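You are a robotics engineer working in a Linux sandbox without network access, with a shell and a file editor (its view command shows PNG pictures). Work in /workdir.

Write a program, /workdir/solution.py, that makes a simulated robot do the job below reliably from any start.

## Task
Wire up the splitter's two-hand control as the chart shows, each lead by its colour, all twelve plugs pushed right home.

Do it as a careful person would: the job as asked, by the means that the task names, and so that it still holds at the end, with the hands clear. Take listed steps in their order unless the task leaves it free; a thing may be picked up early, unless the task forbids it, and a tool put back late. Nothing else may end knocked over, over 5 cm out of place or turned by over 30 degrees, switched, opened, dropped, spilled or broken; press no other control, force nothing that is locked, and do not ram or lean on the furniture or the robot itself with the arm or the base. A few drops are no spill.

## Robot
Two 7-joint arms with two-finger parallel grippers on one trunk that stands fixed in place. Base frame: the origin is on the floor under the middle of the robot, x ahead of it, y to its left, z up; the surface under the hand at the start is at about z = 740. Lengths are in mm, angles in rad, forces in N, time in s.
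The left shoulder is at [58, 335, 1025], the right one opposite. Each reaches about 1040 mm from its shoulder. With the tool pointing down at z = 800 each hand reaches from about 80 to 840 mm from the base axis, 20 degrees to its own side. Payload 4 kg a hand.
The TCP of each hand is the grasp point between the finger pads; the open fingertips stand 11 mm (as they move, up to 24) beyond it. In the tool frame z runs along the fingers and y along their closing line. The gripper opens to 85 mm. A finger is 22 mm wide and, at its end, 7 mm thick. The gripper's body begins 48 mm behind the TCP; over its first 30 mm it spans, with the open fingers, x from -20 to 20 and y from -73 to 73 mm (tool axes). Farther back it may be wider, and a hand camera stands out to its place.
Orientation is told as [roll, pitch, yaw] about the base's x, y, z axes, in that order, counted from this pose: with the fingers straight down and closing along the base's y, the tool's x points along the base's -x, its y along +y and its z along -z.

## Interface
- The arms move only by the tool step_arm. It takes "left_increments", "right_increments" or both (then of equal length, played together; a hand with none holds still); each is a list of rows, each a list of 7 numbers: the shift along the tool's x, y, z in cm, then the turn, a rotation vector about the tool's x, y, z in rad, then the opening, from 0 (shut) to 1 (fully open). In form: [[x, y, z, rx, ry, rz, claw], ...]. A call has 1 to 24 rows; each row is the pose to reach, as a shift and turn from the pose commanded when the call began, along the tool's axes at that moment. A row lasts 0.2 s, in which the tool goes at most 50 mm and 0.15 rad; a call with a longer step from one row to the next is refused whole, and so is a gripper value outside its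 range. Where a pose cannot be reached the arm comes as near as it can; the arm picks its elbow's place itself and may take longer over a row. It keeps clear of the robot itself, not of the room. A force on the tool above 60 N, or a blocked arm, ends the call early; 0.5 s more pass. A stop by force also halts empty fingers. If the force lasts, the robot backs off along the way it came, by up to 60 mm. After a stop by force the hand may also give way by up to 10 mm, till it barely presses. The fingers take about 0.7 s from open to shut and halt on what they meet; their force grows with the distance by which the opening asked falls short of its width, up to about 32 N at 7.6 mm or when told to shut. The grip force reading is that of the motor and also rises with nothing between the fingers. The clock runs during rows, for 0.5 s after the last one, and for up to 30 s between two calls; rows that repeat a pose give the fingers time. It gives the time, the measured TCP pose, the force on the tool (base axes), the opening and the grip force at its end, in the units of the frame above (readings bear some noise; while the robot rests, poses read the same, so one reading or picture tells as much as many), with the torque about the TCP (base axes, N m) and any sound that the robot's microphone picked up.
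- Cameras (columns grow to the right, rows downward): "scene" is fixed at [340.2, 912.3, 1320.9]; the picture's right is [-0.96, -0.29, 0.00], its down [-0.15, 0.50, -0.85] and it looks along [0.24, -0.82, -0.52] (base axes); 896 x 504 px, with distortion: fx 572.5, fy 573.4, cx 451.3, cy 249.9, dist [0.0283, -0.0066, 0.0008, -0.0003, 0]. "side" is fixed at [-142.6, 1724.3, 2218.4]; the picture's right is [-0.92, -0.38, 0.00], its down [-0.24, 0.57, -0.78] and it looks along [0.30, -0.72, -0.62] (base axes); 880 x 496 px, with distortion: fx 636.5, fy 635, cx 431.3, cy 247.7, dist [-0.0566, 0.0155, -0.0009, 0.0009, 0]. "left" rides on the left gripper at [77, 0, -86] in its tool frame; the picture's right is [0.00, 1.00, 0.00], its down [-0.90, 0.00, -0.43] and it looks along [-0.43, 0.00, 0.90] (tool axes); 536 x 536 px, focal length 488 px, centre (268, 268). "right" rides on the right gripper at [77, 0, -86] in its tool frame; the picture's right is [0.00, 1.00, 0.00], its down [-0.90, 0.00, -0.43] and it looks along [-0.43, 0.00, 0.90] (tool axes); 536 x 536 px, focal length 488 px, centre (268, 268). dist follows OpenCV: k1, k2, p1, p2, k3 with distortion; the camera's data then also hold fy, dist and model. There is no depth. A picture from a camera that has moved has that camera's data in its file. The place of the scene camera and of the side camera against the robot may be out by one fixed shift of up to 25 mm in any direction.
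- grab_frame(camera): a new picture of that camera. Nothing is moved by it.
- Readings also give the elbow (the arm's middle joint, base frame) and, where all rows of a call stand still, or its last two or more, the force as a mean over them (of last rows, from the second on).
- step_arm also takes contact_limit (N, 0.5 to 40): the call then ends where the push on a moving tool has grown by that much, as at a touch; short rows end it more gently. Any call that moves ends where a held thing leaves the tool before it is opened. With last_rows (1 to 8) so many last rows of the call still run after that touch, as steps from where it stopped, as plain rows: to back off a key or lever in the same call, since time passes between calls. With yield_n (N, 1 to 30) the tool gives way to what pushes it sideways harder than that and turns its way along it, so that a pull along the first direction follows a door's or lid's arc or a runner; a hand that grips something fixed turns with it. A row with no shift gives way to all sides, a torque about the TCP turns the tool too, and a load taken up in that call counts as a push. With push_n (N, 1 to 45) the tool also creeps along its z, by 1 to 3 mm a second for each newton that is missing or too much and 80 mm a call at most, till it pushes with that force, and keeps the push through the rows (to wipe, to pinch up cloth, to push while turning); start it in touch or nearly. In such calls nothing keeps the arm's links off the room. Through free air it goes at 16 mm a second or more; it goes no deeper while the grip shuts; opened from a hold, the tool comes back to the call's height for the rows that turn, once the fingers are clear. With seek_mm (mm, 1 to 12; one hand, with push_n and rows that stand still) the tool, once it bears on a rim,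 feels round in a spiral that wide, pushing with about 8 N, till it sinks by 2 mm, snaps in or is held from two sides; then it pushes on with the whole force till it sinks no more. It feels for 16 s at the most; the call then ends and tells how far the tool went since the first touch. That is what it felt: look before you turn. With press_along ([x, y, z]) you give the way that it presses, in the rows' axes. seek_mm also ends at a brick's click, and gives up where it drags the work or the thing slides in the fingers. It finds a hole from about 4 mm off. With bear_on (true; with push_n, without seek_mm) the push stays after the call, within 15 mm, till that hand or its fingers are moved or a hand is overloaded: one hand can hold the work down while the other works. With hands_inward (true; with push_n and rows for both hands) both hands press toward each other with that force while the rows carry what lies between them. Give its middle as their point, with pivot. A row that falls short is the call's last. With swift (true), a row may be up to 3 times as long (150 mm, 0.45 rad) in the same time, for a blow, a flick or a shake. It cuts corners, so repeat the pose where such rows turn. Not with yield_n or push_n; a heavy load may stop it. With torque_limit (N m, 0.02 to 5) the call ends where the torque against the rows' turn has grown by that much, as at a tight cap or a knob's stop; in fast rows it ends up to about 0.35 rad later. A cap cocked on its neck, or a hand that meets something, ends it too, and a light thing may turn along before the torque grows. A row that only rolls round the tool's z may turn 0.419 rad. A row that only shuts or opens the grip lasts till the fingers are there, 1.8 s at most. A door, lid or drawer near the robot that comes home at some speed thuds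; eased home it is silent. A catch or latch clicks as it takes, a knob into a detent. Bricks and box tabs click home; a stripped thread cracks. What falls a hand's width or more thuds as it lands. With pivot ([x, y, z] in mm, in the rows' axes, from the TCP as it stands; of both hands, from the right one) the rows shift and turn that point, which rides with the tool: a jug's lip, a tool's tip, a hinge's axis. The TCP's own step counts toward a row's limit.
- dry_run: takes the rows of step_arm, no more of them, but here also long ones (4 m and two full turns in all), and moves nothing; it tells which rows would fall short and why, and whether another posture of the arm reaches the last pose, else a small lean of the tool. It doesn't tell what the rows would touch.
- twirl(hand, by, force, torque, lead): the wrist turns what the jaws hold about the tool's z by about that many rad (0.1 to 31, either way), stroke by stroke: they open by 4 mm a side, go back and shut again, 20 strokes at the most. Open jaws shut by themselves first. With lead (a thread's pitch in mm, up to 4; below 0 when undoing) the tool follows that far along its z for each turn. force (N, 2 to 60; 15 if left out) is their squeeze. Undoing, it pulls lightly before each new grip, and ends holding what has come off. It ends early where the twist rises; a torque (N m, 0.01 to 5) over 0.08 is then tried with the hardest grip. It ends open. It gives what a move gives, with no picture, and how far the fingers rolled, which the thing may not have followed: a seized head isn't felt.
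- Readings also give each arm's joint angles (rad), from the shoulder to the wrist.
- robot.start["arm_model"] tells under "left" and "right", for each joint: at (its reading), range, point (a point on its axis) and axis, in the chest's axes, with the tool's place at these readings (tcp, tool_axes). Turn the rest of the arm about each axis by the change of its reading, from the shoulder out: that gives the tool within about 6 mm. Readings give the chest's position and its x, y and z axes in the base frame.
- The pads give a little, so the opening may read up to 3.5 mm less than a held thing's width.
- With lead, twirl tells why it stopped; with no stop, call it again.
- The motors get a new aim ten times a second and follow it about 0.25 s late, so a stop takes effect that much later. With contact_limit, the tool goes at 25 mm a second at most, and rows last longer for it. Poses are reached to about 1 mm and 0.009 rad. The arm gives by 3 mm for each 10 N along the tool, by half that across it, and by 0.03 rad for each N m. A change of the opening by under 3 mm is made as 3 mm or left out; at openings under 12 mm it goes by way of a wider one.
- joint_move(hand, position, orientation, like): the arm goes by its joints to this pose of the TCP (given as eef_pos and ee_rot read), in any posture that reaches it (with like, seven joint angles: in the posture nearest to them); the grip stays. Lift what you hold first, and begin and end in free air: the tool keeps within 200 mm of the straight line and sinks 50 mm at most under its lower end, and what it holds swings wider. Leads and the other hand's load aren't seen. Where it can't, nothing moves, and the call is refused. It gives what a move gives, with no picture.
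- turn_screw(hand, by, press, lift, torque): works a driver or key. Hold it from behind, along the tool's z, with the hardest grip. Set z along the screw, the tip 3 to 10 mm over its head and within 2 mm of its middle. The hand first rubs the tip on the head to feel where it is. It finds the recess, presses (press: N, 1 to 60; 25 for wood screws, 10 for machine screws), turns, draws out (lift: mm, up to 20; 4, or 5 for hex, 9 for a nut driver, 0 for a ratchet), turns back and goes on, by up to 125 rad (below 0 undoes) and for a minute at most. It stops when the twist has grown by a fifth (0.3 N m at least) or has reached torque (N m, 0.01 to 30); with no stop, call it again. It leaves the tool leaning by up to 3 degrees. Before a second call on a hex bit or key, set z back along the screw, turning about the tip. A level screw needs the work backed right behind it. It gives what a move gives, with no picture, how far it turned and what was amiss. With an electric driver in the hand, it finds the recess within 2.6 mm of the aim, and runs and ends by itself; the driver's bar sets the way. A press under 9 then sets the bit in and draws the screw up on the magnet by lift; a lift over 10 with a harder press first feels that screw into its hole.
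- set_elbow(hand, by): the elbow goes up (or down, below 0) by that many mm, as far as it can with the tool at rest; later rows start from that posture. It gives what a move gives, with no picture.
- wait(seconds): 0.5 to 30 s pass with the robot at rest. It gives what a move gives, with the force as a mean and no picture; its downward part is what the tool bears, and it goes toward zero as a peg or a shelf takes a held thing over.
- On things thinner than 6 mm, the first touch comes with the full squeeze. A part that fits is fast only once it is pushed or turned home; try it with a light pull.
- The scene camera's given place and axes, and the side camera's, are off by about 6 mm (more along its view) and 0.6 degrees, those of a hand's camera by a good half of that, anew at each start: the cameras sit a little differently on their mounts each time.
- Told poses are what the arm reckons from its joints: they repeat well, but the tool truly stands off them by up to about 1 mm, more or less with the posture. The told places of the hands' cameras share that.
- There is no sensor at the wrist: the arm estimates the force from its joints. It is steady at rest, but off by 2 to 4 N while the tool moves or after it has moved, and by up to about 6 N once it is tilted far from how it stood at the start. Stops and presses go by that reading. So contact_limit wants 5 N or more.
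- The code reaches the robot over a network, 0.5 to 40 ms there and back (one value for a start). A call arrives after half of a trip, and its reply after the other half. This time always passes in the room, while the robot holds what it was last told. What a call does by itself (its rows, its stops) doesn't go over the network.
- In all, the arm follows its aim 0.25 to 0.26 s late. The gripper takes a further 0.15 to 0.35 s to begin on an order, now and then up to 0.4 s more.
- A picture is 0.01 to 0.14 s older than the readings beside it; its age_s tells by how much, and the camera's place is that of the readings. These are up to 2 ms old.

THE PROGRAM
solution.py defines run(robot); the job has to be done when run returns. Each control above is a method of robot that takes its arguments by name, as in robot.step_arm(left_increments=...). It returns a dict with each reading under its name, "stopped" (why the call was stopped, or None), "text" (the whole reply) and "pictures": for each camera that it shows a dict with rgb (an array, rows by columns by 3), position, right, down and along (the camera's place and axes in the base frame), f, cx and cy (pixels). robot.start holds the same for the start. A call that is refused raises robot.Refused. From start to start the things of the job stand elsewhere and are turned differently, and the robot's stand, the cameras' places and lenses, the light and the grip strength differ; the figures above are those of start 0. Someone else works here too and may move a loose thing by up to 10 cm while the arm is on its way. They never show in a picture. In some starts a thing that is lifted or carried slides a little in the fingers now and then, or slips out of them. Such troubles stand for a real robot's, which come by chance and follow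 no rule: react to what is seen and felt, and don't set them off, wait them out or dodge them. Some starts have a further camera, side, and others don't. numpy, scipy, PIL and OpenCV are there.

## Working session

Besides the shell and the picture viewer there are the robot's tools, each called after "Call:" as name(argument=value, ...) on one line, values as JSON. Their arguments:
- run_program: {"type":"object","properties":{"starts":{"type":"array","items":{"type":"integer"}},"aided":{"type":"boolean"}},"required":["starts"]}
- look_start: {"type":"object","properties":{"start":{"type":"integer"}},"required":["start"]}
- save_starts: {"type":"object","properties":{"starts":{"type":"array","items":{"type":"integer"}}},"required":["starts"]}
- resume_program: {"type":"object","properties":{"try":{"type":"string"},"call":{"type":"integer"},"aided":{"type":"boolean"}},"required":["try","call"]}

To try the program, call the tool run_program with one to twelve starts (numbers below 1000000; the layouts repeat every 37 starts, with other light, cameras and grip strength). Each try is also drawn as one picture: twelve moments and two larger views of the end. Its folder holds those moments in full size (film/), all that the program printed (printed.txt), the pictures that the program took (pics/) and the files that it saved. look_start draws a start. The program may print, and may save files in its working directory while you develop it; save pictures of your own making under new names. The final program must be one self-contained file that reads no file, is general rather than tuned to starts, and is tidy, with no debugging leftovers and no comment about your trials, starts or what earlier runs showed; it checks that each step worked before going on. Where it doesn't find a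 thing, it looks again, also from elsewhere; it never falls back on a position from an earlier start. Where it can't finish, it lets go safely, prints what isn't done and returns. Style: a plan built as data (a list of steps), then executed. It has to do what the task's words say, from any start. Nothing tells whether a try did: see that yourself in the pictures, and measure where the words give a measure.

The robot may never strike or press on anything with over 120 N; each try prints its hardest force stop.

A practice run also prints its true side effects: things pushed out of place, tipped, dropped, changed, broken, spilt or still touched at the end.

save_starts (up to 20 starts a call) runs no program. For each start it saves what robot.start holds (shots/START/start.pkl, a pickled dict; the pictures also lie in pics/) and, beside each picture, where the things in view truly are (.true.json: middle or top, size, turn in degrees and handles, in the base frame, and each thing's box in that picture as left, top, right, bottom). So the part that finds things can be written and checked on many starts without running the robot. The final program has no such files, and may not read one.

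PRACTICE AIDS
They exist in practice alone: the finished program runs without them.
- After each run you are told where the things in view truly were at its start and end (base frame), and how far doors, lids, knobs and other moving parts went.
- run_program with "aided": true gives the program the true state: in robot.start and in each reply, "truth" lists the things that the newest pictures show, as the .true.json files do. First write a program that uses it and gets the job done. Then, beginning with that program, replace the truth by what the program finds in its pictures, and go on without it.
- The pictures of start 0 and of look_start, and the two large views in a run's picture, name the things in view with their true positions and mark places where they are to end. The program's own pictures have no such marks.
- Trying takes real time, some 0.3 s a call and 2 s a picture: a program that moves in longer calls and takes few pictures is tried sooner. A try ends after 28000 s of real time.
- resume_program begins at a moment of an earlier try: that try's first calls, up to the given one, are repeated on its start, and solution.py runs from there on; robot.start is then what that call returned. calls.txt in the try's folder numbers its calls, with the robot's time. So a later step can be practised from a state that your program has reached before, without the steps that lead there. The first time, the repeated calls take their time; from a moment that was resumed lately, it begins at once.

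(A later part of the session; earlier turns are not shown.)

```bash
cd /workdir; wc -l src/*.py; ls runs | tail -20
```

```text
  163 src/p1_geom.py
  106 src/p2_board.py
   40 src/p3_chart.py
  216 src/p4_plug.py
  134 src/p5_robot.py
  552 src/p6_job.py
 1211 total
022_start4
022_start6
022_start7
022_start9
023_start13
023_start14
023_start16
023_start17
024_start19
024_start20
024_start21
024_start23
024_start24
024_start25
024_start27
024_start28
024_start29
024_start30
024_start31
024_start32
```

```bash
cd /workdir; cat src/p1*.py src/p2*.py
```

```text
from collections import namedtuple
from itertools import combinations, permutations, product

import cv2
import numpy as np
from scipy.interpolate import make_interp_spline
from scipy.optimize import least_squares, linear_sum_assignment
from scipy.spatial.transform import Rotation, Slerp

# ------------------------------------------------------------------ the parts (mm)

TABLE_Z = 740.0
DEVICES = ("LEFT HAND", "STOP", "VALVE", "MOTOR", "RAM LIMIT", "RIGHT HAND")
PORTS = tuple("ABCDEF")
# The mouths of the sockets in the board's frame: backward, to the left, above the bench.
SOCKETS = {name: np.array([0.0, 195.0 - 78 * i, 44.0]) for i, name in enumerate(DEVICES)}
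SOCKETS.update({name: np.array([116.0, 105.0 - 42 * i, 61.0]) for i, name in enumerate(PORTS)})
# The housings on the board: from and to backward, half width, height of the top.
HOUSINGS = ((-80, 16, 228, 40), (-76, -36, 220, 66), (66, 134, 131, 56))

# A plug by the distance from its tip: the pin's and the collar's ends, the middle, the radii.
PIN, COLLAR, MIDDLE, PLUG_RADIUS = 13.3, 20.2, 25.0, 7.45
# How far the middle of a plug that is home stands above the socket's mouth.
SEATED = MIDDLE - PIN
PROFILE = np.array([(0, 3.2), (1, 4), (13.2, 4), (13.3, 7.45), (20.2, 7.45), (20.3, 7.15), (28, 6.7), (35.5, 7.1),
                    (38.8, 6.2), (41, 4.15), (50.5, 2.9), (50.6, 2.15), (99, 2.15)])

# Hue and its tolerance (degrees) and the least saturation of each coloured lead.
HUES = {"red": (3, 9, 0.5), "orange": (22, 8, 0.6), "yellow": (51, 14, 0.5),
        "green": (128, 32, 0.36), "blue": (218, 20, 0.45)}
COLOURS = (*HUES, "white")

# ------------------------------------------------------------------ geometry

UP = np.array([0.0, 0.0, 1.0])
SIDE = {"left": 1, "right": -1}
OTHER = {"left": "right", "right": "left"}


def unit(v):
    v = np.asarray(v, float)
    return v / np.linalg.norm(v, axis=-1, keepdims=True)


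def turn(vector):
    return Rotation.from_rotvec(vector).as_matrix()


def turn_between(a, b):
    """The rotation vector, in the axes of a, that takes orientation a to b."""
    return Rotation.from_matrix(a.T @ b).as_rotvec()


def from_angles(angles):
    return Rotation.from_euler("xyz", angles).as_matrix() @ np.diag([-1.0, 1.0, -1.0])


def attitude(heading, lean=0.0, roll=0.0):
    """Tool axes with the fingers swung from straight down toward a heading (degrees)."""
    return from_angles(np.radians([0, -lean, heading])) @ turn([0, 0, np.radians(roll)])


def toward(heading):
    return np.array([np.cos(np.radians(heading)), np.sin(np.radians(heading)), 0.0])


def heading_of(vector):
    return np.degrees(np.arctan2(vector[1], vector[0]))


def ramp(value, low, high):
    return np.clip((value - low) / (high - low), 0, 1)


def sample(image, pixels):
    """An image's values at any array of (column, row); zero outside of it."""
    flat = np.nan_to_num(pixels, nan=-9).clip(-9, 9999).astype(np.float32).reshape(-1, 2)
    count = len(flat)
    grid = np.resize(flat, (count // 1024 + 1, 1024, 2))
    values = cv2.remap(image, grid, None, cv2.INTER_LINEAR)
    return values.reshape(-1, *image.shape[2:])[:count].reshape(pixels.shape[:-1] + image.shape[2:])


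class View:
    """One picture of a hand camera; mount is the camera's shift and turn on its bracket."""

    def __init__(self, hand, picture, mount):
        self.hand = hand
        self.rgb = np.asarray(picture["rgb"], np.float32) / 255
        self.f = float(picture["f"])
        self.centre = np.array([picture["cx"], picture["cy"]], float) - 0.5
        told = np.column_stack([picture[k] for k in ("right", "down", "along")])
        self.told = np.array(picture["position"], float), Rotation.from_matrix(told).as_matrix()
        self.place(mount)
        self.masks, self.slopes = {}, None

    def place(self, mount):
        position, axes = self.told
        self.position, self.axes = position + axes @ mount[:3], axes @ turn(mount[3:])

    def project(self, points):
        local = (points - self.position) @ self.axes
        return self.centre + self.f * local[..., :2] / np.maximum(local[..., 2:], 1e-3)

    def on_level(self, pixels, z):
        """Where the rays of these pixels meet a level plane."""
        rays = np.concatenate([(pixels - self.centre) / self.f, np.ones_like(pixels[..., :1])], -1) @ self.axes.T
        return self.position + rays * (z - self.position[2]) / np.minimum(rays[..., 2:], -1e-3)

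    def sees(self, points, margin=0):
        pixels = self.project(points)
        return ((pixels >= margin) & (pixels < np.array(self.rgb.shape[1::-1]) - 1 - margin)).all(-1)

    def gray(self):
        return cv2.cvtColor(self.rgb, cv2.COLOR_RGB2GRAY)

    def differs_from(self, other):
        return (np.abs(cv2.GaussianBlur(self.rgb - other.rgb, (0, 0), 2.5)).max(-1) > 0.08).sum() >= 80

    def edges(self):
        """The products xx, xy and yy of the picture's slopes, scaled by the steepest slope close by."""
        if self.slopes is None:
            soft = cv2.GaussianBlur(np.sqrt(self.rgb + 0.01), (0, 0), 0.9)
            dx, dy = (cv2.Sobel(soft, -1, *order, scale=1 / 8) for order in ((1, 0), (0, 1)))
            slopes = np.dstack([(a * b).sum(-1) for a, b in ((dx, dx), (dx, dy), (dy, dy))])
            steepest = cv2.blur(cv2.dilate(np.sqrt(slopes[..., 0] + slopes[..., 2]), np.ones((3, 3))), (3, 3))
            self.slopes = slopes / (steepest[..., None] + 0.012) ** 2
        return self.slopes

    def mask(self, colour):
        """How much each pixel looks like a lead of that colour, from 0 to 1."""
        if colour not in self.masks:
            hue, sat, val = cv2.split(cv2.cvtColor(cv2.GaussianBlur(self.rgb, (0, 0), 0.7), cv2.COLOR_RGB2HSV))
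            if colour == "white":
                usual = np.median(val)
                found = ramp(sat, 0.27, 0.19) * ramp(val, 1.1 * usual, 1.45 * usual)
            else:
                middle, width, least = HUES[colour]
                off = np.abs((hue - middle + 180) % 360 - 180)
                found = ramp(off, width + 3, width - 3) * ramp(sat, least - 0.08, least + 0.05) * ramp(val, 0.06, 0.13)
            self.masks[colour] = found.astype(np.float32)
        return self.masks[colour]


def plane_grid(low, high, z, step):
    """Points of a level plane; the first index runs along x and the second along y."""
    x, y = np.meshgrid(np.arange(low[0], high[0], step), np.arange(low[1], high[1], step), indexing="ij")
    return np.stack([x, y, np.full_like(x, z, float)], -1)


def radii(half, step):
    span = np.arange(-half, half + 1) * step
    return np.hypot(*np.meshgrid(span, span))


def peaks(scores, count, apart):
    """The (row, column) of an image's highest places that lie apart from each other."""
    scores, found = scores.copy(), []
    for _ in range(count):
        row, column = np.unravel_index(scores.argmax(), scores.shape)
        found.append((row, column))
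        cv2.circle(scores, (int(column), int(row)), int(apart), -9, -1)
    return found

# ------------------------------------------------------------------ seeing the board


class Board:
    """The mounting plate, with its origin on the bench under the middle of the devices' sockets."""

    def __init__(self, pose):
        self.pose = np.array(pose, float)
        self.origin, self.axes = self.pose[:3], turn([0, 0, self.pose[3]])
        self.heading = np.degrees(self.pose[3])

    def to_base(self, local):
        return self.origin + np.asarray(local, float) @ self.axes.T

    def to_local(self, points):
        return (points - self.origin) @ self.axes

    def socket(self, name):
        return self.to_base(SOCKETS[name])

    def height(self, points, margin=0.0):
        """The z of the bench or of the housing at these places."""
        local = self.to_local(points)
        top = np.zeros(local.shape[:-1])
        for front, back, half, height in HOUSINGS:
            over = ((local[..., 0] > front - margin) & (local[..., 0] < back + margin)
                    & (np.abs(local[..., 1]) < half + margin))
            top = np.maximum(top, over * height)
        return top + self.origin[2]


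def find_board(views):
    """The board's rough pose from the pattern of its dark sockets and two coloured boxes, or None."""
    low, high, step = (300, -500), (950, 500), 2.0
    r = radii(8, step)
    inner, outer = r <= 8.5, (r > 12) & (r <= 16)
    spot = (outer / outer.sum() - inner / inner.sum()).astype(np.float32)

    def merged(z, feature):
        grid = plane_grid(low, high, TABLE_Z + z, step)
        return np.max([feature(v, v.project(grid)) * v.sees(grid, 15) for v in views], 0).astype(np.float32)

    def dark_spots(view, pixels):
        flat = np.log(sample(cv2.GaussianBlur(view.gray(), (0, 0), 1), pixels) + 0.03)
        return np.clip(cv2.filter2D(flat, -1, spot), 0, 1)

    rows = {z: merged(z, dark_spots) for z in {s[2] for s in SOCKETS.values()}}
    cues = [(rows[s[2]], s) for s in SOCKETS.values()]
    for name, colour in (("STOP", "yellow"), ("MOTOR", "blue")):
        box = merged(40, lambda view, pixels: cv2.blur(sample(view.mask(colour), pixels), (31, 31)))
        cues.append((3 * box, SOCKETS[name] - [30, 0, 0]))
    best = (0, None)
    for yaw in np.radians(np.arange(-30, 30.1, 1)):
        total = 0
        for image, offset in cues:
            dx, dy = (turn([0, 0, yaw]) @ offset)[:2] / step
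            total = total + cv2.warpAffine(image, np.float32([[1, 0, -dy], [0, 1, -dx]]), image.shape[::-1])
        i, j = np.unravel_index(total.argmax(), total.shape)
        if total[i, j] > best[0]:
            best = (total[i, j], [low[0] + i * step, low[1] + j * step, TABLE_Z, yaw])
    return Board(best[1]) if best[0] > 7 else None


def find_mouth(view, guess, reach):
    """The middle of the bright ring round a socket's hole near a guess, in its plane, or None."""
    step, half = 0.25, 34
    if not view.sees(guess, 25):
        return None
    span = reach + half * step
    grid = plane_grid(guess - span, guess + span, guess[2], step)
    flat = np.sqrt(sample(view.gray(), view.project(grid)))
    r = radii(half, step)
    blur = max(0.45, 0.9 * np.linalg.norm(guess - view.position) / view.f)
    ring = np.exp(-0.5 * ((r - 4.9) / blur) ** 2) + 0.25 * ramp(r, 4.4, 5.4)
    match = cv2.matchTemplate(flat, ring.astype(np.float32), cv2.TM_CCOEFF_NORMED, mask=(r < 8).astype(np.float32))
    match = np.nan_to_num(match, posinf=0)
    i, j = np.unravel_index(match.argmax(), match.shape)
    return grid[i + half, j + half] if match[i, j] > 0.55 else None


def fit_board(views, board):
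    """Fit the board's pose and both cameras' mounts to the sockets seen; None if too few are."""
    spread = np.tile([2.5, 2.5, 6, 0.005, 0.005, 0.005], 2)
    state = np.r_[board.pose, np.zeros(12)]

    def apply(state):
        mounts = {"left": state[4:10], "right": state[10:16]}
        for view in views:
            view.place(mounts[view.hand])
        return Board(state[:4]), mounts

    def misses(state):
        board, _ = apply(state)
        return np.concatenate([view.project(board.socket(name)) - pixel for view, name, pixel in seen])

    for reach in (9, 3):
        board, _ = apply(state)
        found = [(view, name, find_mouth(view, board.socket(name), reach)) for view in views for name in SOCKETS]
        seen = [(view, name, view.project(mouth)) for view, name, mouth in found if mouth is not None]
        if min(sum(view.hand == hand for view, _, _ in seen) for hand in SIDE) < 10:
            return None
        state = least_squares(lambda s: np.r_[misses(s) / 1.5, s[4:] / spread, (s[2] - TABLE_Z) / 0.5], state,
                              loss="soft_l1", x_scale=np.r_[1, 1, 1, 0.003, spread]).x
    return apply(state) if np.median(np.abs(misses(state))) < 2 else None
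```

```bash
cd /workdir; cat src/p3*.py src/p4*.py src/p5*.py
```

```text
# ------------------------------------------------------------------ reading the chart


def dot_maps(view):
    """For each colour, how much each pixel looks like the middle of a dot on the chart."""
    r = radii(12, 1.0)
    inner, rim, outer = ((part / part.sum()).astype(np.float32) for part in (r <= 4, (r > 4.5) & (r < 7), r > 8.5))
    gray = np.log(view.gray() + 0.05)
    maps = {colour: cv2.filter2D(view.mask(colour), -1, inner - outer) for colour in HUES}
    maps["white"] = np.clip(2 * cv2.filter2D(gray, -1, inner - rim), 0, 0.5)
    return maps


def dot_rows(view):
    """Rows of six evenly spaced dots, best first, as (score, distance, colours from left to right)."""
    maps, level = dot_maps(view), TABLE_Z + 130
    dots = [view.on_level(np.array(peak[::-1], float), level) for colour in HUES for peak in peaks(maps[colour], 6, 14)]
    rows = np.array([a + np.outer(np.arange(6) - i, b - a) / (j - i) for a, b in permutations(dots, 2)
                     if 40 < a[1] - b[1] < 600 and abs(a[0] - b[0]) < 0.6 * (a[1] - b[1])
                     for i, j in combinations(range(6), 2) if j - i > 1]).reshape(-1, 6, 3)
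    matches = np.stack([sample(maps[colour], view.project(rows)) for colour in COLOURS], -1)
    found = []
    for row, match in zip(rows, matches):
        slots, colours = linear_sum_assignment(match, maximize=True)
        picked = match[slots, colours]
        if picked[colours != COLOURS.index("white")].min() > 0.3:
            found.append((picked.sum(), row[:, 0].mean(), [COLOURS[k] for k in colours]))
    return sorted(found, reverse=True)


def read_chart(view):
    """The device and the port of each colour, or None; the chart's lower row of dots are the devices."""
    rows = dot_rows(view)
    others = [row for row in rows if abs(row[1] - rows[0][1]) > 90]
    if not others:
        return None
    (_, _, devices), (_, _, ports) = sorted([rows[0], others[0]], key=lambda row: row[1])
    return {colour: (DEVICES[devices.index(colour)], PORTS[ports.index(colour)]) for colour in COLOURS}

# ------------------------------------------------------------------ seeing a plug


class Plug:
    """Where a plug is: its middle and the way that its pin points."""

    def __init__(self, middle, axis, score=0.0):
        self.middle, self.axis, self.score = np.array(middle, float), unit(axis), score

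    def at(self, distance):
        """The point on the axis that far from the tip."""
        return self.middle + (MIDDLE - distance) * self.axis

    def into(self, place, axes):
        return Plug(axes.T @ (self.middle - place), axes.T @ self.axis, self.score)

    def out_of(self, place, axes):
        return Plug(place + axes @ self.middle, axes @ self.axis, self.score)


def radius(distance):
    return np.interp(distance, *PROFILE.T)


def outline():
    """Pairs of near points along a plug's visible edges, as (from the tip, across, toward the eye)."""
    along = np.r_[2:13:2.0, 14.5, 16.5, 18.5, 22:39:2.0, 43:51:1.5]
    pairs = [[(s, side * radius(s), 0) for s in (at - 0.4, at + 0.4)] for at in along for side in (-1, 1)]
    for s, r, widest in ((0.5, 3.6, 0.9), (PIN, PLUG_RADIUS, 1.2), (COLLAR, 7.3, 1.2)):
        pairs += [[(s, r * np.sin(a), r * np.cos(a)) for a in (at - 0.05, at + 0.05)]
                  for at in np.linspace(-widest, widest, 8)]
    return np.array(pairs).transpose(1, 0, 2)


def colour_probes():
    """Points that should and should not show the lead's colour, and their weights."""
    inside = [(s, c, 3) for s in (24, 29, 34) for c in (-4.8, 0, 4.8)] + [(s, 0, 1) for s in (42, 46, 50, 54)]
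    outside = [(s, c * (radius(s) + 3), 0) for s in (23, 29, 35, 47, 52) for c in (-1, 1)]
    outside += [(16, c, 5) for c in (-4, 0, 4)] + [(6, c, 0) for c in (-7.5, 7.5)] + [(s, 0, 2) for s in (-4, 3, 8)]
    weights = np.r_[np.full(len(inside), 1 / len(inside)), np.full(len(outside), -1 / len(outside))]
    return np.array(inside + outside, float), weights


GOOD_FIT = 1.65
# A hanging plug has no others near it but may have anything behind it, so its colour counts for less.
ALOFT_TINT, ALOFT_FIT = 0.4, 0.8
OUTLINE = outline()
PROBES, PROBE_WEIGHTS = colour_probes()


def plug_pixels(view, middles, axes, points):
    """The pixels of these model points for each of many plug poses."""
    across = unit(np.cross(axes, view.position - middles))
    frames = np.stack(np.broadcast_arrays(-axes, across, np.cross(across, axes)), 1)
    return view.project(middles[:, None] + (points - [MIDDLE, 0, 0]) @ frames)


def colour_fit(view, colour, middles, axes):
    return sample(view.mask(colour), plug_pixels(view, middles, axes, PROBES)) @ PROBE_WEIGHTS


def edge_fit(view, middles, axes):
    first, second = (plug_pixels(view, middles, axes, points) for points in OUTLINE)
    tx, ty = np.moveaxis(unit(second - first + 1e-9), -1, 0)
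    xx, xy, yy = np.moveaxis(sample(view.edges(), (first + second) / 2), -1, 0)
    crossing = np.clip(xx * ty * ty - 2 * xy * tx * ty + yy * tx * tx, 0, xx + yy)
    return 2 * (np.sqrt(crossing) - 0.7 * np.sqrt(xx + yy - crossing + 1e-9)).mean(-1)


def full_fit(views, colour, middles, axes, tint=1.0):
    """How well each pose fits the views by its edges and, with the weight tint, by its colour."""
    return np.mean([tint * colour_fit(v, colour, middles, axes) + edge_fit(v, middles, axes) for v in views], 0)


def sight_plug(views, colour, guess, shift=2.0, depth=5.0, tilt=0.1, tint=1.0, penalty=None):
    """The pose near a guess that fits the views best; shift, depth (mm) and tilt (rad) say how near."""
    random = np.random.default_rng(0)
    ray = unit(guess.middle - views[0].position)
    across = unit(np.cross(guess.axis, ray))
    shifts, tilts = np.array([across, np.cross(across, ray), ray]), np.array([across, np.cross(across, guess.axis)])
    mean, cover = np.zeros(5), np.diag(np.array([shift, shift, depth, tilt, tilt]) ** 2)
    for _ in range(22):
        tries = np.vstack([mean, random.multivariate_normal(mean, cover, 180)])
        middles, axes = guess.middle + tries[:, :3] @ shifts, unit(guess.axis + tries[:, 3:] @ tilts)
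        scores = full_fit(views, colour, middles, axes, tint)
        order = np.argsort(-(scores - (penalty(middles, axes) if penalty else 0)))
        steps = tries[order[:22]] - mean
        mean, cover = mean + steps.mean(0), 0.25 * cover + 0.75 * steps.T @ steps / len(steps)
    return Plug(middles[order[0]], axes[order[0]], scores[order[0]])


def settle_depth(views, colour, view, plug, near, reach):
    """Slide and tip a plug in the ways that one view cannot tell, till it fits all the views best."""
    ray = unit(plug.middle - view.position)
    depth, tilt = np.array(list(product(np.arange(-reach, reach), np.arange(-0.6, 0.61, 0.1)))).T[..., None]
    middles, axes = plug.middle + depth * ray, unit(plug.axis + tilt * unit(ray - ray @ plug.axis * plug.axis))
    scores = full_fit(views, colour, middles, axes, ALOFT_TINT) - (np.linalg.norm(middles - near, axis=1) > reach)
    return Plug(middles[scores.argmax()], axes[scores.argmax()], scores.max())


def merge_sightings(views, plugs):
    """The one plug that several views show, and by how many mm they disagree."""
    pull, push, lean = np.zeros((3, 3)), np.zeros(3), np.zeros((3, 3))
    for view, plug in zip(views, plugs):
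        distance, ray = np.linalg.norm(plug.middle - view.position), unit(plug.middle - view.position)
        across = unit(np.cross(plug.axis, ray))
        trust = 0.05 + ramp(plug.score, 0.9, GOOD_FIT)
        weight = trust * (np.eye(3) - 0.94 * np.outer(ray, ray)) / distance ** 2
        pull, push = pull + weight, push + weight @ plug.middle
        lean += trust * (np.outer(across, across) + 0.02 * (np.eye(3) - np.outer(plug.axis, plug.axis))) / distance
    middle, axis = np.linalg.solve(pull, push), np.linalg.eigh(lean)[1][:, 0]
    miss = max(np.linalg.norm(np.cross(middle - v.position, unit(p.middle - v.position))) for v, p in zip(views, plugs))
    return Plug(middle, axis * np.sign(axis @ plugs[0].axis), np.mean([plug.score for plug in plugs])), miss


def best_apart(middles, scores, count, apart):
    """The indices of the best scores whose places lie apart from each other."""
    scores, chosen = scores.copy(), []
    for _ in range(count):
        chosen.append(scores.argmax())
        scores[np.linalg.norm(middles - middles[chosen[-1]], axis=1) < apart] = -np.inf
    return chosen


def hanging_guesses(view, colour, near, reach):
    """The likeliest poses of a hanging plug in one view, at the distance of the place near which it hangs."""
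    spread = np.arange(-reach, reach + 1, 2.0)
    middles = near + np.array([at for at in product(spread, spread) if np.hypot(*at) < reach]) @ view.axes.T[:2]
    showing = sample(cv2.blur(view.mask(colour), (15, 15)), view.project(middles + 4 * UP))
    middles = middles[showing >= min(0.15, showing.max())]
    leans = unit([-UP] + [tilt * toward(heading) - UP for tilt, step in ((0.25, 60), (0.55, 30), (1.1, 30))
                          for heading in range(0, 360, step)])
    scores = np.array([full_fit([view], colour, middles, lean[None], ALOFT_TINT) for lean in leans])
    return [sight_plug([view], colour, Plug(middles[i], leans[scores[:, i].argmax()]), tint=ALOFT_TINT)
            for i in best_apart(middles, scores.max(0), 9 if colour == "white" else 4, 10)]


def find_hanging(views, colour, near, reach):
    """The plug that hangs within reach of a place, pin down."""
    guesses = [settle_depth(views, colour, view, guess, near, reach) for view in views
               for guess in hanging_guesses(view, colour, near, reach)]
    guesses.sort(key=lambda plug: -plug.score)
    return max((sight_plug(views, colour, guess, 1.5, 2.5, tint=ALOFT_TINT) for guess in guesses[:4]),
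               key=lambda plug: plug.score)


def find_lying(view, colour, board):
    """The plugs of a colour that lie on the bench or on the board, best first."""
    size, mask = int(10 * view.f / (view.position[2] - TABLE_Z)) | 1, view.mask(colour)
    blobs = cv2.blur(mask, (size, size)) - 0.8 * cv2.blur(mask, (4 * size + 1, 4 * size + 1))
    stride = max(2, size // 4)
    spots = stride * np.argwhere(blobs[::stride, ::stride] > 0.3)[:, ::-1].astype(float)
    low, high = (view.on_level(spots, TABLE_Z + PLUG_RADIUS + z) for z in (0, 40))
    bodies = np.where(board.height(high)[:, None] > TABLE_Z + 20, high, low)
    back, across, _ = board.to_local(bodies).T
    strengths = sample(blobs, spots) - 9.0 * ((bodies[:, 0] < 250) | (back > np.where(abs(across) < 330, 200, 330)))
    bodies = bodies[np.argsort(-strengths)[:min(500, (strengths > 0).sum())]]
    if not len(bodies):
        return []
    ways = np.array([toward(heading) for heading in range(0, 360, 12)])
    axes = np.tile(ways, (len(bodies), 1))
    middles = np.repeat(bodies, len(ways), 0) + 4.5 * axes
    scores = colour_fit(view, colour, middles, axes) + 0.3 * edge_fit(view, middles, axes)
    found = []
    for i in best_apart(middles + 5 * axes, scores, 9, 10):
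        z = middles[i, 2]
        found.append(sight_plug([view], colour, Plug(middles[i], axes[i]),
                                penalty=lambda m, a: ((m[:, 2] - z) / 25) ** 2 + (a[:, 2] / 0.6) ** 2))
    found.sort(key=lambda plug: -plug.score)
    return [plug for k, plug in enumerate(found) if plug.score > GOOD_FIT
            and all(np.linalg.norm(plug.middle - better.middle) > 11 for better in found[:k])]


Grasp = namedtuple("Grasp", "cost point plug opening by_body")


def lying_grasps(view, plugs, board):
    """Ways to pinch these plugs from above, by the body or by the cable behind it."""
    clutter = cv2.blur(np.max([view.mask(colour) for colour in COLOURS], 0), (3, 3))
    grasps = []
    for plug in plugs:
        across = unit(np.cross(UP, plug.axis))
        for distance, half, openings, price in ((29, 8.5, (28, 21), 0), (60, 5, (20, 15), 0.22)):
            for opening, shift in product(openings, (0, -1, 1)):
                point = plug.at(distance) + shift * (opening / 2 - half - 1) * across
                sideways = [y for y in np.arange(-opening / 2 - 8, opening / 2 + 8.1)
                            if abs(y + (point - plug.middle) @ across) > half]
                swept = point + np.array([x * plug.axis + y * across for x in range(-12, 13, 3) for y in sideways])
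                links = point + np.array([x * plug.axis + y * across for x in (-13, 13) for y in range(-36, 37, 12)])
                cost = price + sample(clutter, view.project(swept)).mean() + 0.02 * abs(shift) + 0.4 / opening
                cost += 0.1 * (2.2 - plug.score) + abs(plug.axis[2]) / 3
                hemmed_in = board.height(links).max() > point[2] + 12
                grasps.append(Grasp(cost + hemmed_in, point, plug, opening, price == 0))
    return grasps


def sight_held(view, hand_pose, guess):
    """The plug between the fingers as their own camera shows it; it and the guess are in the tool's axes."""
    grid = np.array(list(product(np.arange(-13, 13.1, 0.5), np.arange(-1.5, 1.6, 0.5), np.arange(-0.3, 0.21, 0.05))))
    along, across, tilt = grid.T[..., None]
    middles = guess.middle * [1, 0, 1] + along * guess.axis + across * [0, 1, 0]
    ways = np.cos(tilt) * guess.axis + np.sin(tilt) * np.cross([0, 1, 0], guess.axis)
    place, axes = hand_pose
    scores = edge_fit(view, place + middles @ axes.T, ways @ axes.T)
    best = (scores - 0.01 * ((along / 4) ** 2 + (tilt / 0.1) ** 2)[:, 0]).argmax()
    note(f"held {grid[best].round(2)} {scores[best]:.2f}")
    return Plug(middles[best], guess.axis, scores[best])


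def sight_standing(view, colour, mouth):
    """How well a plug of that colour is seen in a socket, and by how many mm it stands above home."""
    grid = np.array(list(product([0], np.arange(-1.5, 1.6, 0.5), np.arange(-3, 9, 0.25))))
    middles, axes = mouth + SEATED * UP + grid, np.tile(-UP, (len(grid), 1))
    scores = colour_fit(view, colour, middles, axes) + edge_fit(view, middles, axes)
    return scores.max() * view.sees(mouth + SEATED * UP, 30), grid[scores.argmax(), 2]

# ------------------------------------------------------------------ moving the arms


class Trouble(Exception):
    """A step did not work out."""


class Stopped(Trouble):
    """A move was ended early by a force, a blocked arm or a lost hold."""


class Arms:
    """Both arms, moved by poses in the base frame."""

    ROW_TIME, MOST_ROWS, FULL_OPENING = 0.2, 24, 85.0

    def __init__(self, robot):
        self.robot = robot
        self.state = dict(robot.start)
        self.aim = {hand: self.pose(hand) for hand in SIDE}
        self.claw = {hand: min(1.0, self.opening(hand) / self.FULL_OPENING) for hand in SIDE}
        self.mounts = {hand: np.zeros(6) for hand in SIDE}
        self.sounds = []

    def pose(self, hand):
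        return np.array(self.state[hand + "_eef_pos"], float), from_angles(self.state[hand + "_ee_rot"])

    def opening(self, hand):
        return float(self.state[hand + "_opening"])

    def joints(self, hand):
        return np.array(self.state[hand + "_joint angles"], float)

    def call(self, control, **arguments):
        try:
            reply = getattr(self.robot, control)(**arguments)
        except self.robot.Refused as refusal:
            raise Trouble(f"{control} was refused: {refusal}") from refusal
        self.state.update(reply)
        if reply.get("heard"):
            self.sounds.append(str(reply["heard"]))
        return reply

    def heard(self, word):
        return any(word in sound for sound in self.sounds)

    def wait(self, seconds):
        self.call("wait", seconds=seconds)

    def look(self, hand):
        return View(hand, self.robot.grab_frame(camera=hand)["pictures"][hand], self.mounts[hand])

    def rows(self, hand, poses):
        place, axes = self.aim[hand]
        return [[*map(float, axes.T @ (p - place) / 10), *map(float, turn_between(axes, r)), self.claw[hand]]
                for p, r in poses]

    def reaches(self, hand, *path):
        reply = self.robot.dry_run(**{hand + "_increments": self.rows(hand, path)})
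        return not any("fall short" in key for key in reply)

    def play(self, poses, **options):
        """Send each hand through its poses, one a row; returns why it was stopped, or None."""
        for first in range(0, len(next(iter(poses.values()))), self.MOST_ROWS):
            part = {hand: row[first:first + self.MOST_ROWS] for hand, row in poses.items()}
            reply = self.call("step_arm", **{h + "_increments": self.rows(h, p) for h, p in part.items()}, **options)
            for hand in part:
                self.aim[hand] = self.pose(hand) if reply["stopped"] else part[hand][-1]
            if reply["stopped"]:
                return reply["stopped"]
        return None

    def move(self, paths, speed=240.0, spin=0.7, ease=3, **options):
        """Take the hands together through their lists of (place, axes), evened out over that many rows."""
        legs = max(len(path) for path in paths.values())
        paths = {h: [self.aim[h], *path, *[path[-1]] * (legs - len(path))] for h, path in paths.items()}
        lasts = [max(max(np.linalg.norm(path[i + 1][0] - path[i][0]) / speed,
                         np.linalg.norm(turn_between(path[i][1], path[i + 1][1])) / spin, 1e-3)
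                     for path in paths.values()) for i in range(legs)]
        marks = np.r_[0, np.cumsum(lasts)]
        count = int(np.ceil(marks[-1] / self.ROW_TIME))
        times = np.clip(np.arange(2 - ease, count + ease) / count, 0, 1) * marks[-1]
        poses = {}
        for hand, path in paths.items():
            places = make_interp_spline(marks, [place for place, _ in path], k=1)(times)
            turns = Slerp(marks, Rotation.from_matrix([axes for _, axes in path]))(times)
            poses[hand] = [(places[i:i + ease].mean(0), turns[i:i + ease].mean().as_matrix())
                           for i in range(count + ease - 1)]
        return self.play(poses, **options)

    def travel(self, paths, **options):
        """A move through free air, which has to arrive."""
        stopped = self.move(paths, **options)
        short = [hand for hand in paths if np.linalg.norm(self.pose(hand)[0] - paths[hand][-1][0]) > 12
                 or np.linalg.norm(turn_between(self.pose(hand)[1], paths[hand][-1][1])) > 0.1]
        for hand in short:
            if np.linalg.norm(self.state[hand + "_wrist_force"]) < 12:
                self.aim[hand] = self.pose(hand)
        if stopped:
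            raise Stopped(stopped)
        if short:
            raise Trouble(f"the {short[0]} hand fell short of its aim")

    def go(self, hand, *path, **options):
        self.travel({hand: list(path)}, **options)

    def feel(self, hand, pose, limit):
        """Go slowly to a pose; True if something in the way pushed back that hard."""
        return bool(self.move({hand: [pose]}, speed=25, ease=1, contact_limit=limit))

    def shifted(self, hand, shift):
        place, axes = self.aim[hand]
        return place + shift, axes

    def set_opening(self, hand, opening):
        """The opening that the fingers take with the next move."""
        self.claw[hand] = float(opening) / self.FULL_OPENING

    def grip(self, hand, opening):
        self.set_opening(hand, opening)
        self.play({hand: [self.aim[hand]]})
        return self.opening(hand)

    def elbow_to(self, hand, z):
        self.call("set_elbow", hand=hand, by=float(z - self.state[hand + "_elbow"][2]))

    def swing_to(self, hand, place, axes, like):
        """Go by the joints to a pose, in the posture nearest to the given one."""
        angles = Rotation.from_matrix(axes @ np.diag([-1.0, 1.0, -1.0])).as_euler("xyz")
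        self.call("joint_move", hand=hand, position=[*map(float, place)], orientation=[*map(float, angles)],
                  like=list(like))
        self.aim[hand] = self.pose(hand)
```

```bash
cd /workdir; sed -n 1,280p src/p6*.py
```

```text
# ------------------------------------------------------------------ the job

# Joint angles with the elbows out and the last joint in the middle of its range; alike for both arms.
POSTURE = (-0.8, 0.75, -1.71, 1.39, -2.37, -1.79, -0.75)
WATCHING_POSTURE = (-0.6, 1.2, -2.1, 1.6, -2.2, -1.5, 0.3)
# A lead is held up here while it changes hands, and its free plug then hangs about that far below.
HANGER, DROP = np.array([480.0, 0.0, 1340.0]), 365.0
# The rows that a hanging lead needs for one swing; a move evened out over as many leaves it still.
SWING = 6
# A plug is held lengthwise with the fingers at a slant to it (degrees), so that its cable passes the wrist.
LEAN, LEAST_SLANT, MOST_SLANT = 36.0, 28.0, 38.0
# Where the pin taps for its hole, forward and aside of the aim.
TAPS = ((0, 0), (1.5, 0), (-1.5, 0), (3, 0), (-3, 0), (0.7, 1.4), (0.7, -1.4), (-0.7, 1.4), (-0.7, -1.4),
        (4.5, 0), (-4.5, 0))
# How far the arm gives under each newton of a press, upward and backward.
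GIVE = (0.55, 0.07)


def lengthwise(slant, middle=(0, 0, 20.5)):
    """A plug held lengthwise, in the tool's axes."""
    return Plug(middle, [np.sin(np.radians(slant)), 0, np.cos(np.radians(slant))])


BY_BODY, BY_NECK = lengthwise(LEAN), lengthwise(LEAN, (20, 0, 37))
# The tries to press a plug home: a fresh grasp or None, the force and the rocking angle.
PRESSES = ((None, 22, 3), (None, 24, 6), (BY_BODY, 26, 3), (None, 30, 6), (BY_NECK, 36, 3), (None, 44, 4.5))


def slant_of(held):
    return np.degrees(np.arctan2(held.axis[0], held.axis[2]))


def pinched(plug, hand_pose):
    """A plug in the tool's axes once the fingers have shut on it."""
    plug = plug.into(*hand_pose)
    return Plug(plug.middle * [1, 0, 1], plug.axis * [1, 0, 1], plug.score)


def holding_pose(held, target, heading):
    """The pose of a hand that puts the plug which it holds in the target's place."""
    axes = attitude(heading, slant_of(held))
    bend = np.cross(axes @ held.axis, target.axis)
    axes = turn(unit(bend + 1e-12) * np.arctan2(np.linalg.norm(bend), axes @ held.axis @ target.axis)) @ axes
    return target.middle - axes @ held.middle, axes


def ways_in(hand, plug):
    """The headings from which to take a hanging plug, best first; its pin should not point at the hand."""
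    def cost(heading):
        away, aside = (np.degrees(plug.axis @ toward(heading + quarter)) for quarter in (0, 90))
        return min(away - 1, 0) ** 2 + (aside / 10) ** 2 + ((heading * SIDE[hand] + 65) / 25) ** 2

    return sorted(SIDE[hand] * np.arange(-110, 11, 10), key=cost)


def on_body(opening):
    return 13 < opening < 15.8


class Wiring:
    """What the robot knows of the bench and of its hands, and the steps that it can take."""

    def __init__(self, robot):
        self.arms = Arms(robot)
        self.board = self.chart = None
        self.held = dict.fromkeys(SIDE)
        self.ready = set()  # the hands whose plugs are held fit for plugging
        self.seated, self.doubtful, self.pressed_again = set(), set(), set()
        self.missed = []  # where the fingers have shut in vain

    # -------------------------------------------------------------- looking round

    def look_from(self, place, heading=0.0, lean=0.0, centre=0.0):
        """A view from each hand; the right hand's pose mirrors the left one's."""
        self.arms.travel({hand: [(np.multiply(place, [1, side, 1]) + [0.0, centre, 0], attitude(heading * side, lean))]
                          for hand, side in SIDE.items()})
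        return [self.arms.look(hand) for hand in SIDE]

    def park(self):
        """Bring the empty hands up over their own sides of the bench, open and in the working posture."""
        for hand, side in SIDE.items():
            if self.held[hand] is None:
                place, axes = self.arms.aim[hand]
                if place[2] < 890:
                    self.arms.move({hand: [(place + unit(UP - axes[:, 2]) * (930 - place[2]), axes)]})
                if self.arms.opening(hand) < 15:
                    self.arms.grip(hand, 60)
                self.arms.set_opening(hand, 85)
                self.arms.swing_to(hand, [470, 330 * side, 1100], attitude(0), POSTURE)

    def survey_board(self):
        """Find the board, and with it how the two cameras truly sit."""
        for x, y in ((470, 160), (420, 130), (540, 200)):
            views = self.look_from([x, y, 1060])
            rough = find_board(views)
            if rough:
                front, centre = rough.origin[:2]
                views += self.look_from([front - 30, 140, 940], -10, 20, centre)
                views += self.look_from([front + 10, 130, 905], -55, 20, centre)
                fitted = fit_board(views, rough)
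                if fitted:
                    self.board, self.arms.mounts = fitted
                    return
        raise Trouble("the board was not found")

    def read_wiring(self):
        front, centre = self.board.origin[:2]
        for back, y, heading in ((30, 130, -14), (90, 110, -3), (90, 200, -25)):
            views = self.look_from([front - back, y, 1160], heading, 39, centre)
            readings = [reading for reading in map(read_chart, views) if reading]
            if readings and readings[0] == readings[-1]:
                self.chart = readings[0]
                return
        raise Trouble("the chart could not be read")

    # -------------------------------------------------------------- taking a lead from the bench

    def best_grasp(self, views, colour):
        grasps = [grasp for view in views
                  for grasp in lying_grasps(view, find_lying(view, colour, self.board), self.board)]
        return min(grasps, default=None,
                   key=lambda grasp: grasp.cost + 0.3 * sum(np.linalg.norm(grasp.point - p) < 15 for p in self.missed))

    def spot_lead(self, colour):
        """The plug with the best grasp that is seen from high above the bench."""
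        for x, y in ((470, 330), (450, 500), (400, 130), (560, 300), (380, 330)):
            grasp = self.best_grasp(self.look_from([x, y, 1100]), colour)
            if grasp:
                return grasp.plug
        raise Trouble("it was not found")

    def way_round(self, hand, place, heading, lean=0.0):
        """A path for fingers that point down, which turns the way round that the last joint allows."""
        start, axes = self.arms.aim[hand]
        now, joint = heading_of(-axes[:, 0]), SIDE[hand] * np.degrees(self.arms.joints(hand)[6])
        heading = now + joint - np.clip((joint + now - heading + 180) % 360 - 180, -170, 170)
        return ((start + place) / 2, attitude((now + heading) / 2, lean / 2)), (place, attitude(heading, lean))

    def pick_up(self, colour):
        """Pinch a lying plug from above; if neither is free, pull the lead clear by its cable instead."""
        self.park()
        plug = self.spot_lead(colour)
        hand = "left" if plug.middle[1] > 0 else "right"
        heading = heading_of(-plug.axis)
        beside = plug.middle + 150 * UP + 55 * toward(heading + 90 * SIDE[hand])
        self.arms.go(hand, *self.way_round(hand, beside, heading))
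        first = self.arms.look(hand)
        grasp = self.best_grasp([first], colour)
        if grasp is None:
            self.missed.append(plug.at(29))
            raise Trouble("it is no longer there")
        _, point, plug, opening, by_body = grasp
        self.arms.set_opening(hand, opening)
        self.arms.go(hand, *self.way_round(hand, point + 95 * UP, heading_of(-plug.axis)))
        second, axes = self.arms.look(hand), self.arms.aim[hand][1]
        found, miss = merge_sightings([first, second], [plug, sight_plug([second], colour, plug, shift=1.5, depth=3)])
        note(f"lying {found.middle.round(1)} {found.axis.round(2)} {found.score:.2f} {miss:.1f} {by_body} {opening}")
        if found.score < GOOD_FIT - 0.05 or miss > 2.5:
            self.missed.append(point)
            raise Trouble("its plug has moved")
        place = point + found.middle - plug.middle
        place[2] = 19 + (place[2] if place[2] > TABLE_Z + 11 else TABLE_Z + PLUG_RADIUS - 1.5 * (not by_body))
        if self.arms.feel(hand, (place, axes), 8) and self.arms.pose(hand)[0][2] > place[2] + 9:
            self.missed.append(point)
            raise Trouble("something is in the way of the fingers")
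        if on_body(self.arms.grip(hand, 0)) and by_body:
            self.held[hand] = pinched(found, self.arms.pose(hand))
            return
        self.missed.append(point)
        if not by_body:
            away = np.array([0, 45.0 * SIDE[hand], 0])
            self.arms.go(hand, (place + 90 * UP, axes), (place + away + 15 * UP, axes), speed=120)
        self.arms.grip(hand, opening)

    # -------------------------------------------------------------- changing hands

    def hanger_pose(self, holder):
        heading = -60 * SIDE[holder]
        return HANGER - 30 * toward(heading), attitude(heading, 55)

    def watching_pose(self, hand, heading, height=115, lean=34):
        return HANGER - (DROP - height) * UP - 125 * toward(heading * SIDE[hand]), attitude(heading * SIDE[hand], lean)

    def hold_up(self, holder):
        """Raise a plug till the whole lead hangs free over the place where it was, and carry it to the middle."""
        place, axes = self.arms.aim[holder]
        if place[2] < 1200:
            top = np.array([np.clip(place[0], 470, 580), place[1], 1290])
            try:
                self.arms.go(holder, (place + 70 * UP, axes), *self.way_round(holder, top, -15 * SIDE[holder], 50),
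                             speed=170, ease=SWING)
            except Stopped:
                self.release(holder, 40)
                raise
        self.arms.go(holder, self.hanger_pose(holder), ease=SWING)

    def still_view(self, hand):
        """A view taken once nothing swings in it any more."""
        views = []
        for pause in (5, 2.2, *(3.3, 2.2) * 7):
            self.arms.wait(pause)
            views = [*views[-2:], self.arms.look(hand)]
            if len(views) == 3 and not any(view.differs_from(views[2]) for view in views[:2]):
                break
        return views[-1]

    def watch_hanging(self, hand, colour):
        """Look at the hanging plug from three sides, and from lower down if it is not made out."""
        self.arms.set_opening(hand, 60)
        for height, lean, (first, *others) in ((115, 34, (-105, -75, -45)), (75, 46, (-112, -87, -62))):
            self.arms.swing_to(hand, *self.watching_pose(hand, first, height, lean), WATCHING_POSTURE)
            views = [self.still_view(hand)]
            for heading in others:
                self.arms.go(hand, self.watching_pose(hand, heading, height, lean))
                views.append(self.arms.look(hand))
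            plug = find_hanging(views, colour, HANGER - DROP * UP, 80)
            note(f"hanging {plug.middle.round(1)} {plug.axis.round(2)} {plug.score:.2f}")
            if plug.score > ALOFT_FIT:
                return plug, views
        raise Trouble("no plug is seen hanging from it")

    def take_hanging(self, hand, colour):
        """Take the free plug lengthwise while the other hand holds the lead up."""
        self.hold_up(OTHER[hand])
        plug, views = self.watch_hanging(hand, colour)
        headings = ways_in(hand, plug)
        if headings[0] * SIDE[hand] > -55:
            self.arms.elbow_to(hand, 1240)
        for heading in headings:
            back = -toward(heading)
            grasp = lengthwise(np.clip(LEAN + np.degrees(plug.axis @ back), LEAST_SLANT, MOST_SLANT))
            place, axes = holding_pose(grasp, plug, heading)
            path = (place + 110 * back + 30 * UP, axes), (place + 50 * back, axes)
            if self.arms.reaches(hand, *path, (place, axes)):
                break
        self.arms.go(hand, *path)
        views.append(self.arms.look(hand))
        plug = sight_plug(views, colour, plug, shift=1, depth=1.5, tilt=0.05, tint=ALOFT_TINT)
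        note(f"hanging {plug.middle.round(1)} {plug.axis.round(2)} {plug.score:.2f} h{heading} s{slant_of(grasp):.0f}")
        if plug.score < ALOFT_FIT - 0.1:
            raise Trouble("its hanging plug is not where it seemed to be")
        self.arms.go(hand, holding_pose(grasp, plug, heading), speed=70)
        if not on_body(self.arms.grip(hand, 0)):
            self.arms.grip(hand, 60)
            self.arms.go(hand, self.arms.shifted(hand, 80 * back))
            raise Trouble("the fingers missed its hanging plug")
        self.held[hand] = pinched(plug, self.arms.pose(hand))
        self.ready.add(hand)

    def let_hang(self, hand):
        """Change places, so that the other hand holds the lead up, and let this hand's plug hang from it."""
        holder, side = OTHER[hand], SIDE[hand]
        level = HANGER - 190 * UP
        self.arms.travel({hand: [(level + [0, 140 * side, 0], attitude(-90 * side, 60))],
                          holder: [(level - [10, 130 * side, 0], attitude(55 * side, 40))]})
        self.arms.elbow_to(hand, 1190)
        axes = attitude(-90 * side, min(slant_of(self.held[hand]), 86))
        self.arms.travel({hand: [(HANGER - (DROP + 5) * UP - axes @ self.held[hand].middle, axes)],
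                          holder: [self.hanger_pose(holder)]})
        self.release(hand, 60)
        self.arms.go(hand, self.arms.shifted(hand, [0, 90 * side, 0]), self.watching_pose(hand, -90))

    def release(self, hand, opening):
        self.arms.grip(hand, opening)
        self.held[hand] = None
        self.ready.discard(hand)

    # -------------------------------------------------------------- plugging

    def heading(self, hand):
        """The way that a hand faces at a socket."""
        return self.board.heading - 25 * SIDE[hand]

    def over(self, hand, mouth, height, held=None):
        """The pose that puts the held plug's tip that high over a socket's mouth."""
        return holding_pose(held or self.held[hand], Plug(mouth + (MIDDLE + height) * UP, -UP), self.heading(hand))

    def depth(self, hand, mouth):
        return (mouth - self.held[hand].out_of(*self.arms.pose(hand)).at(0))[2]
```

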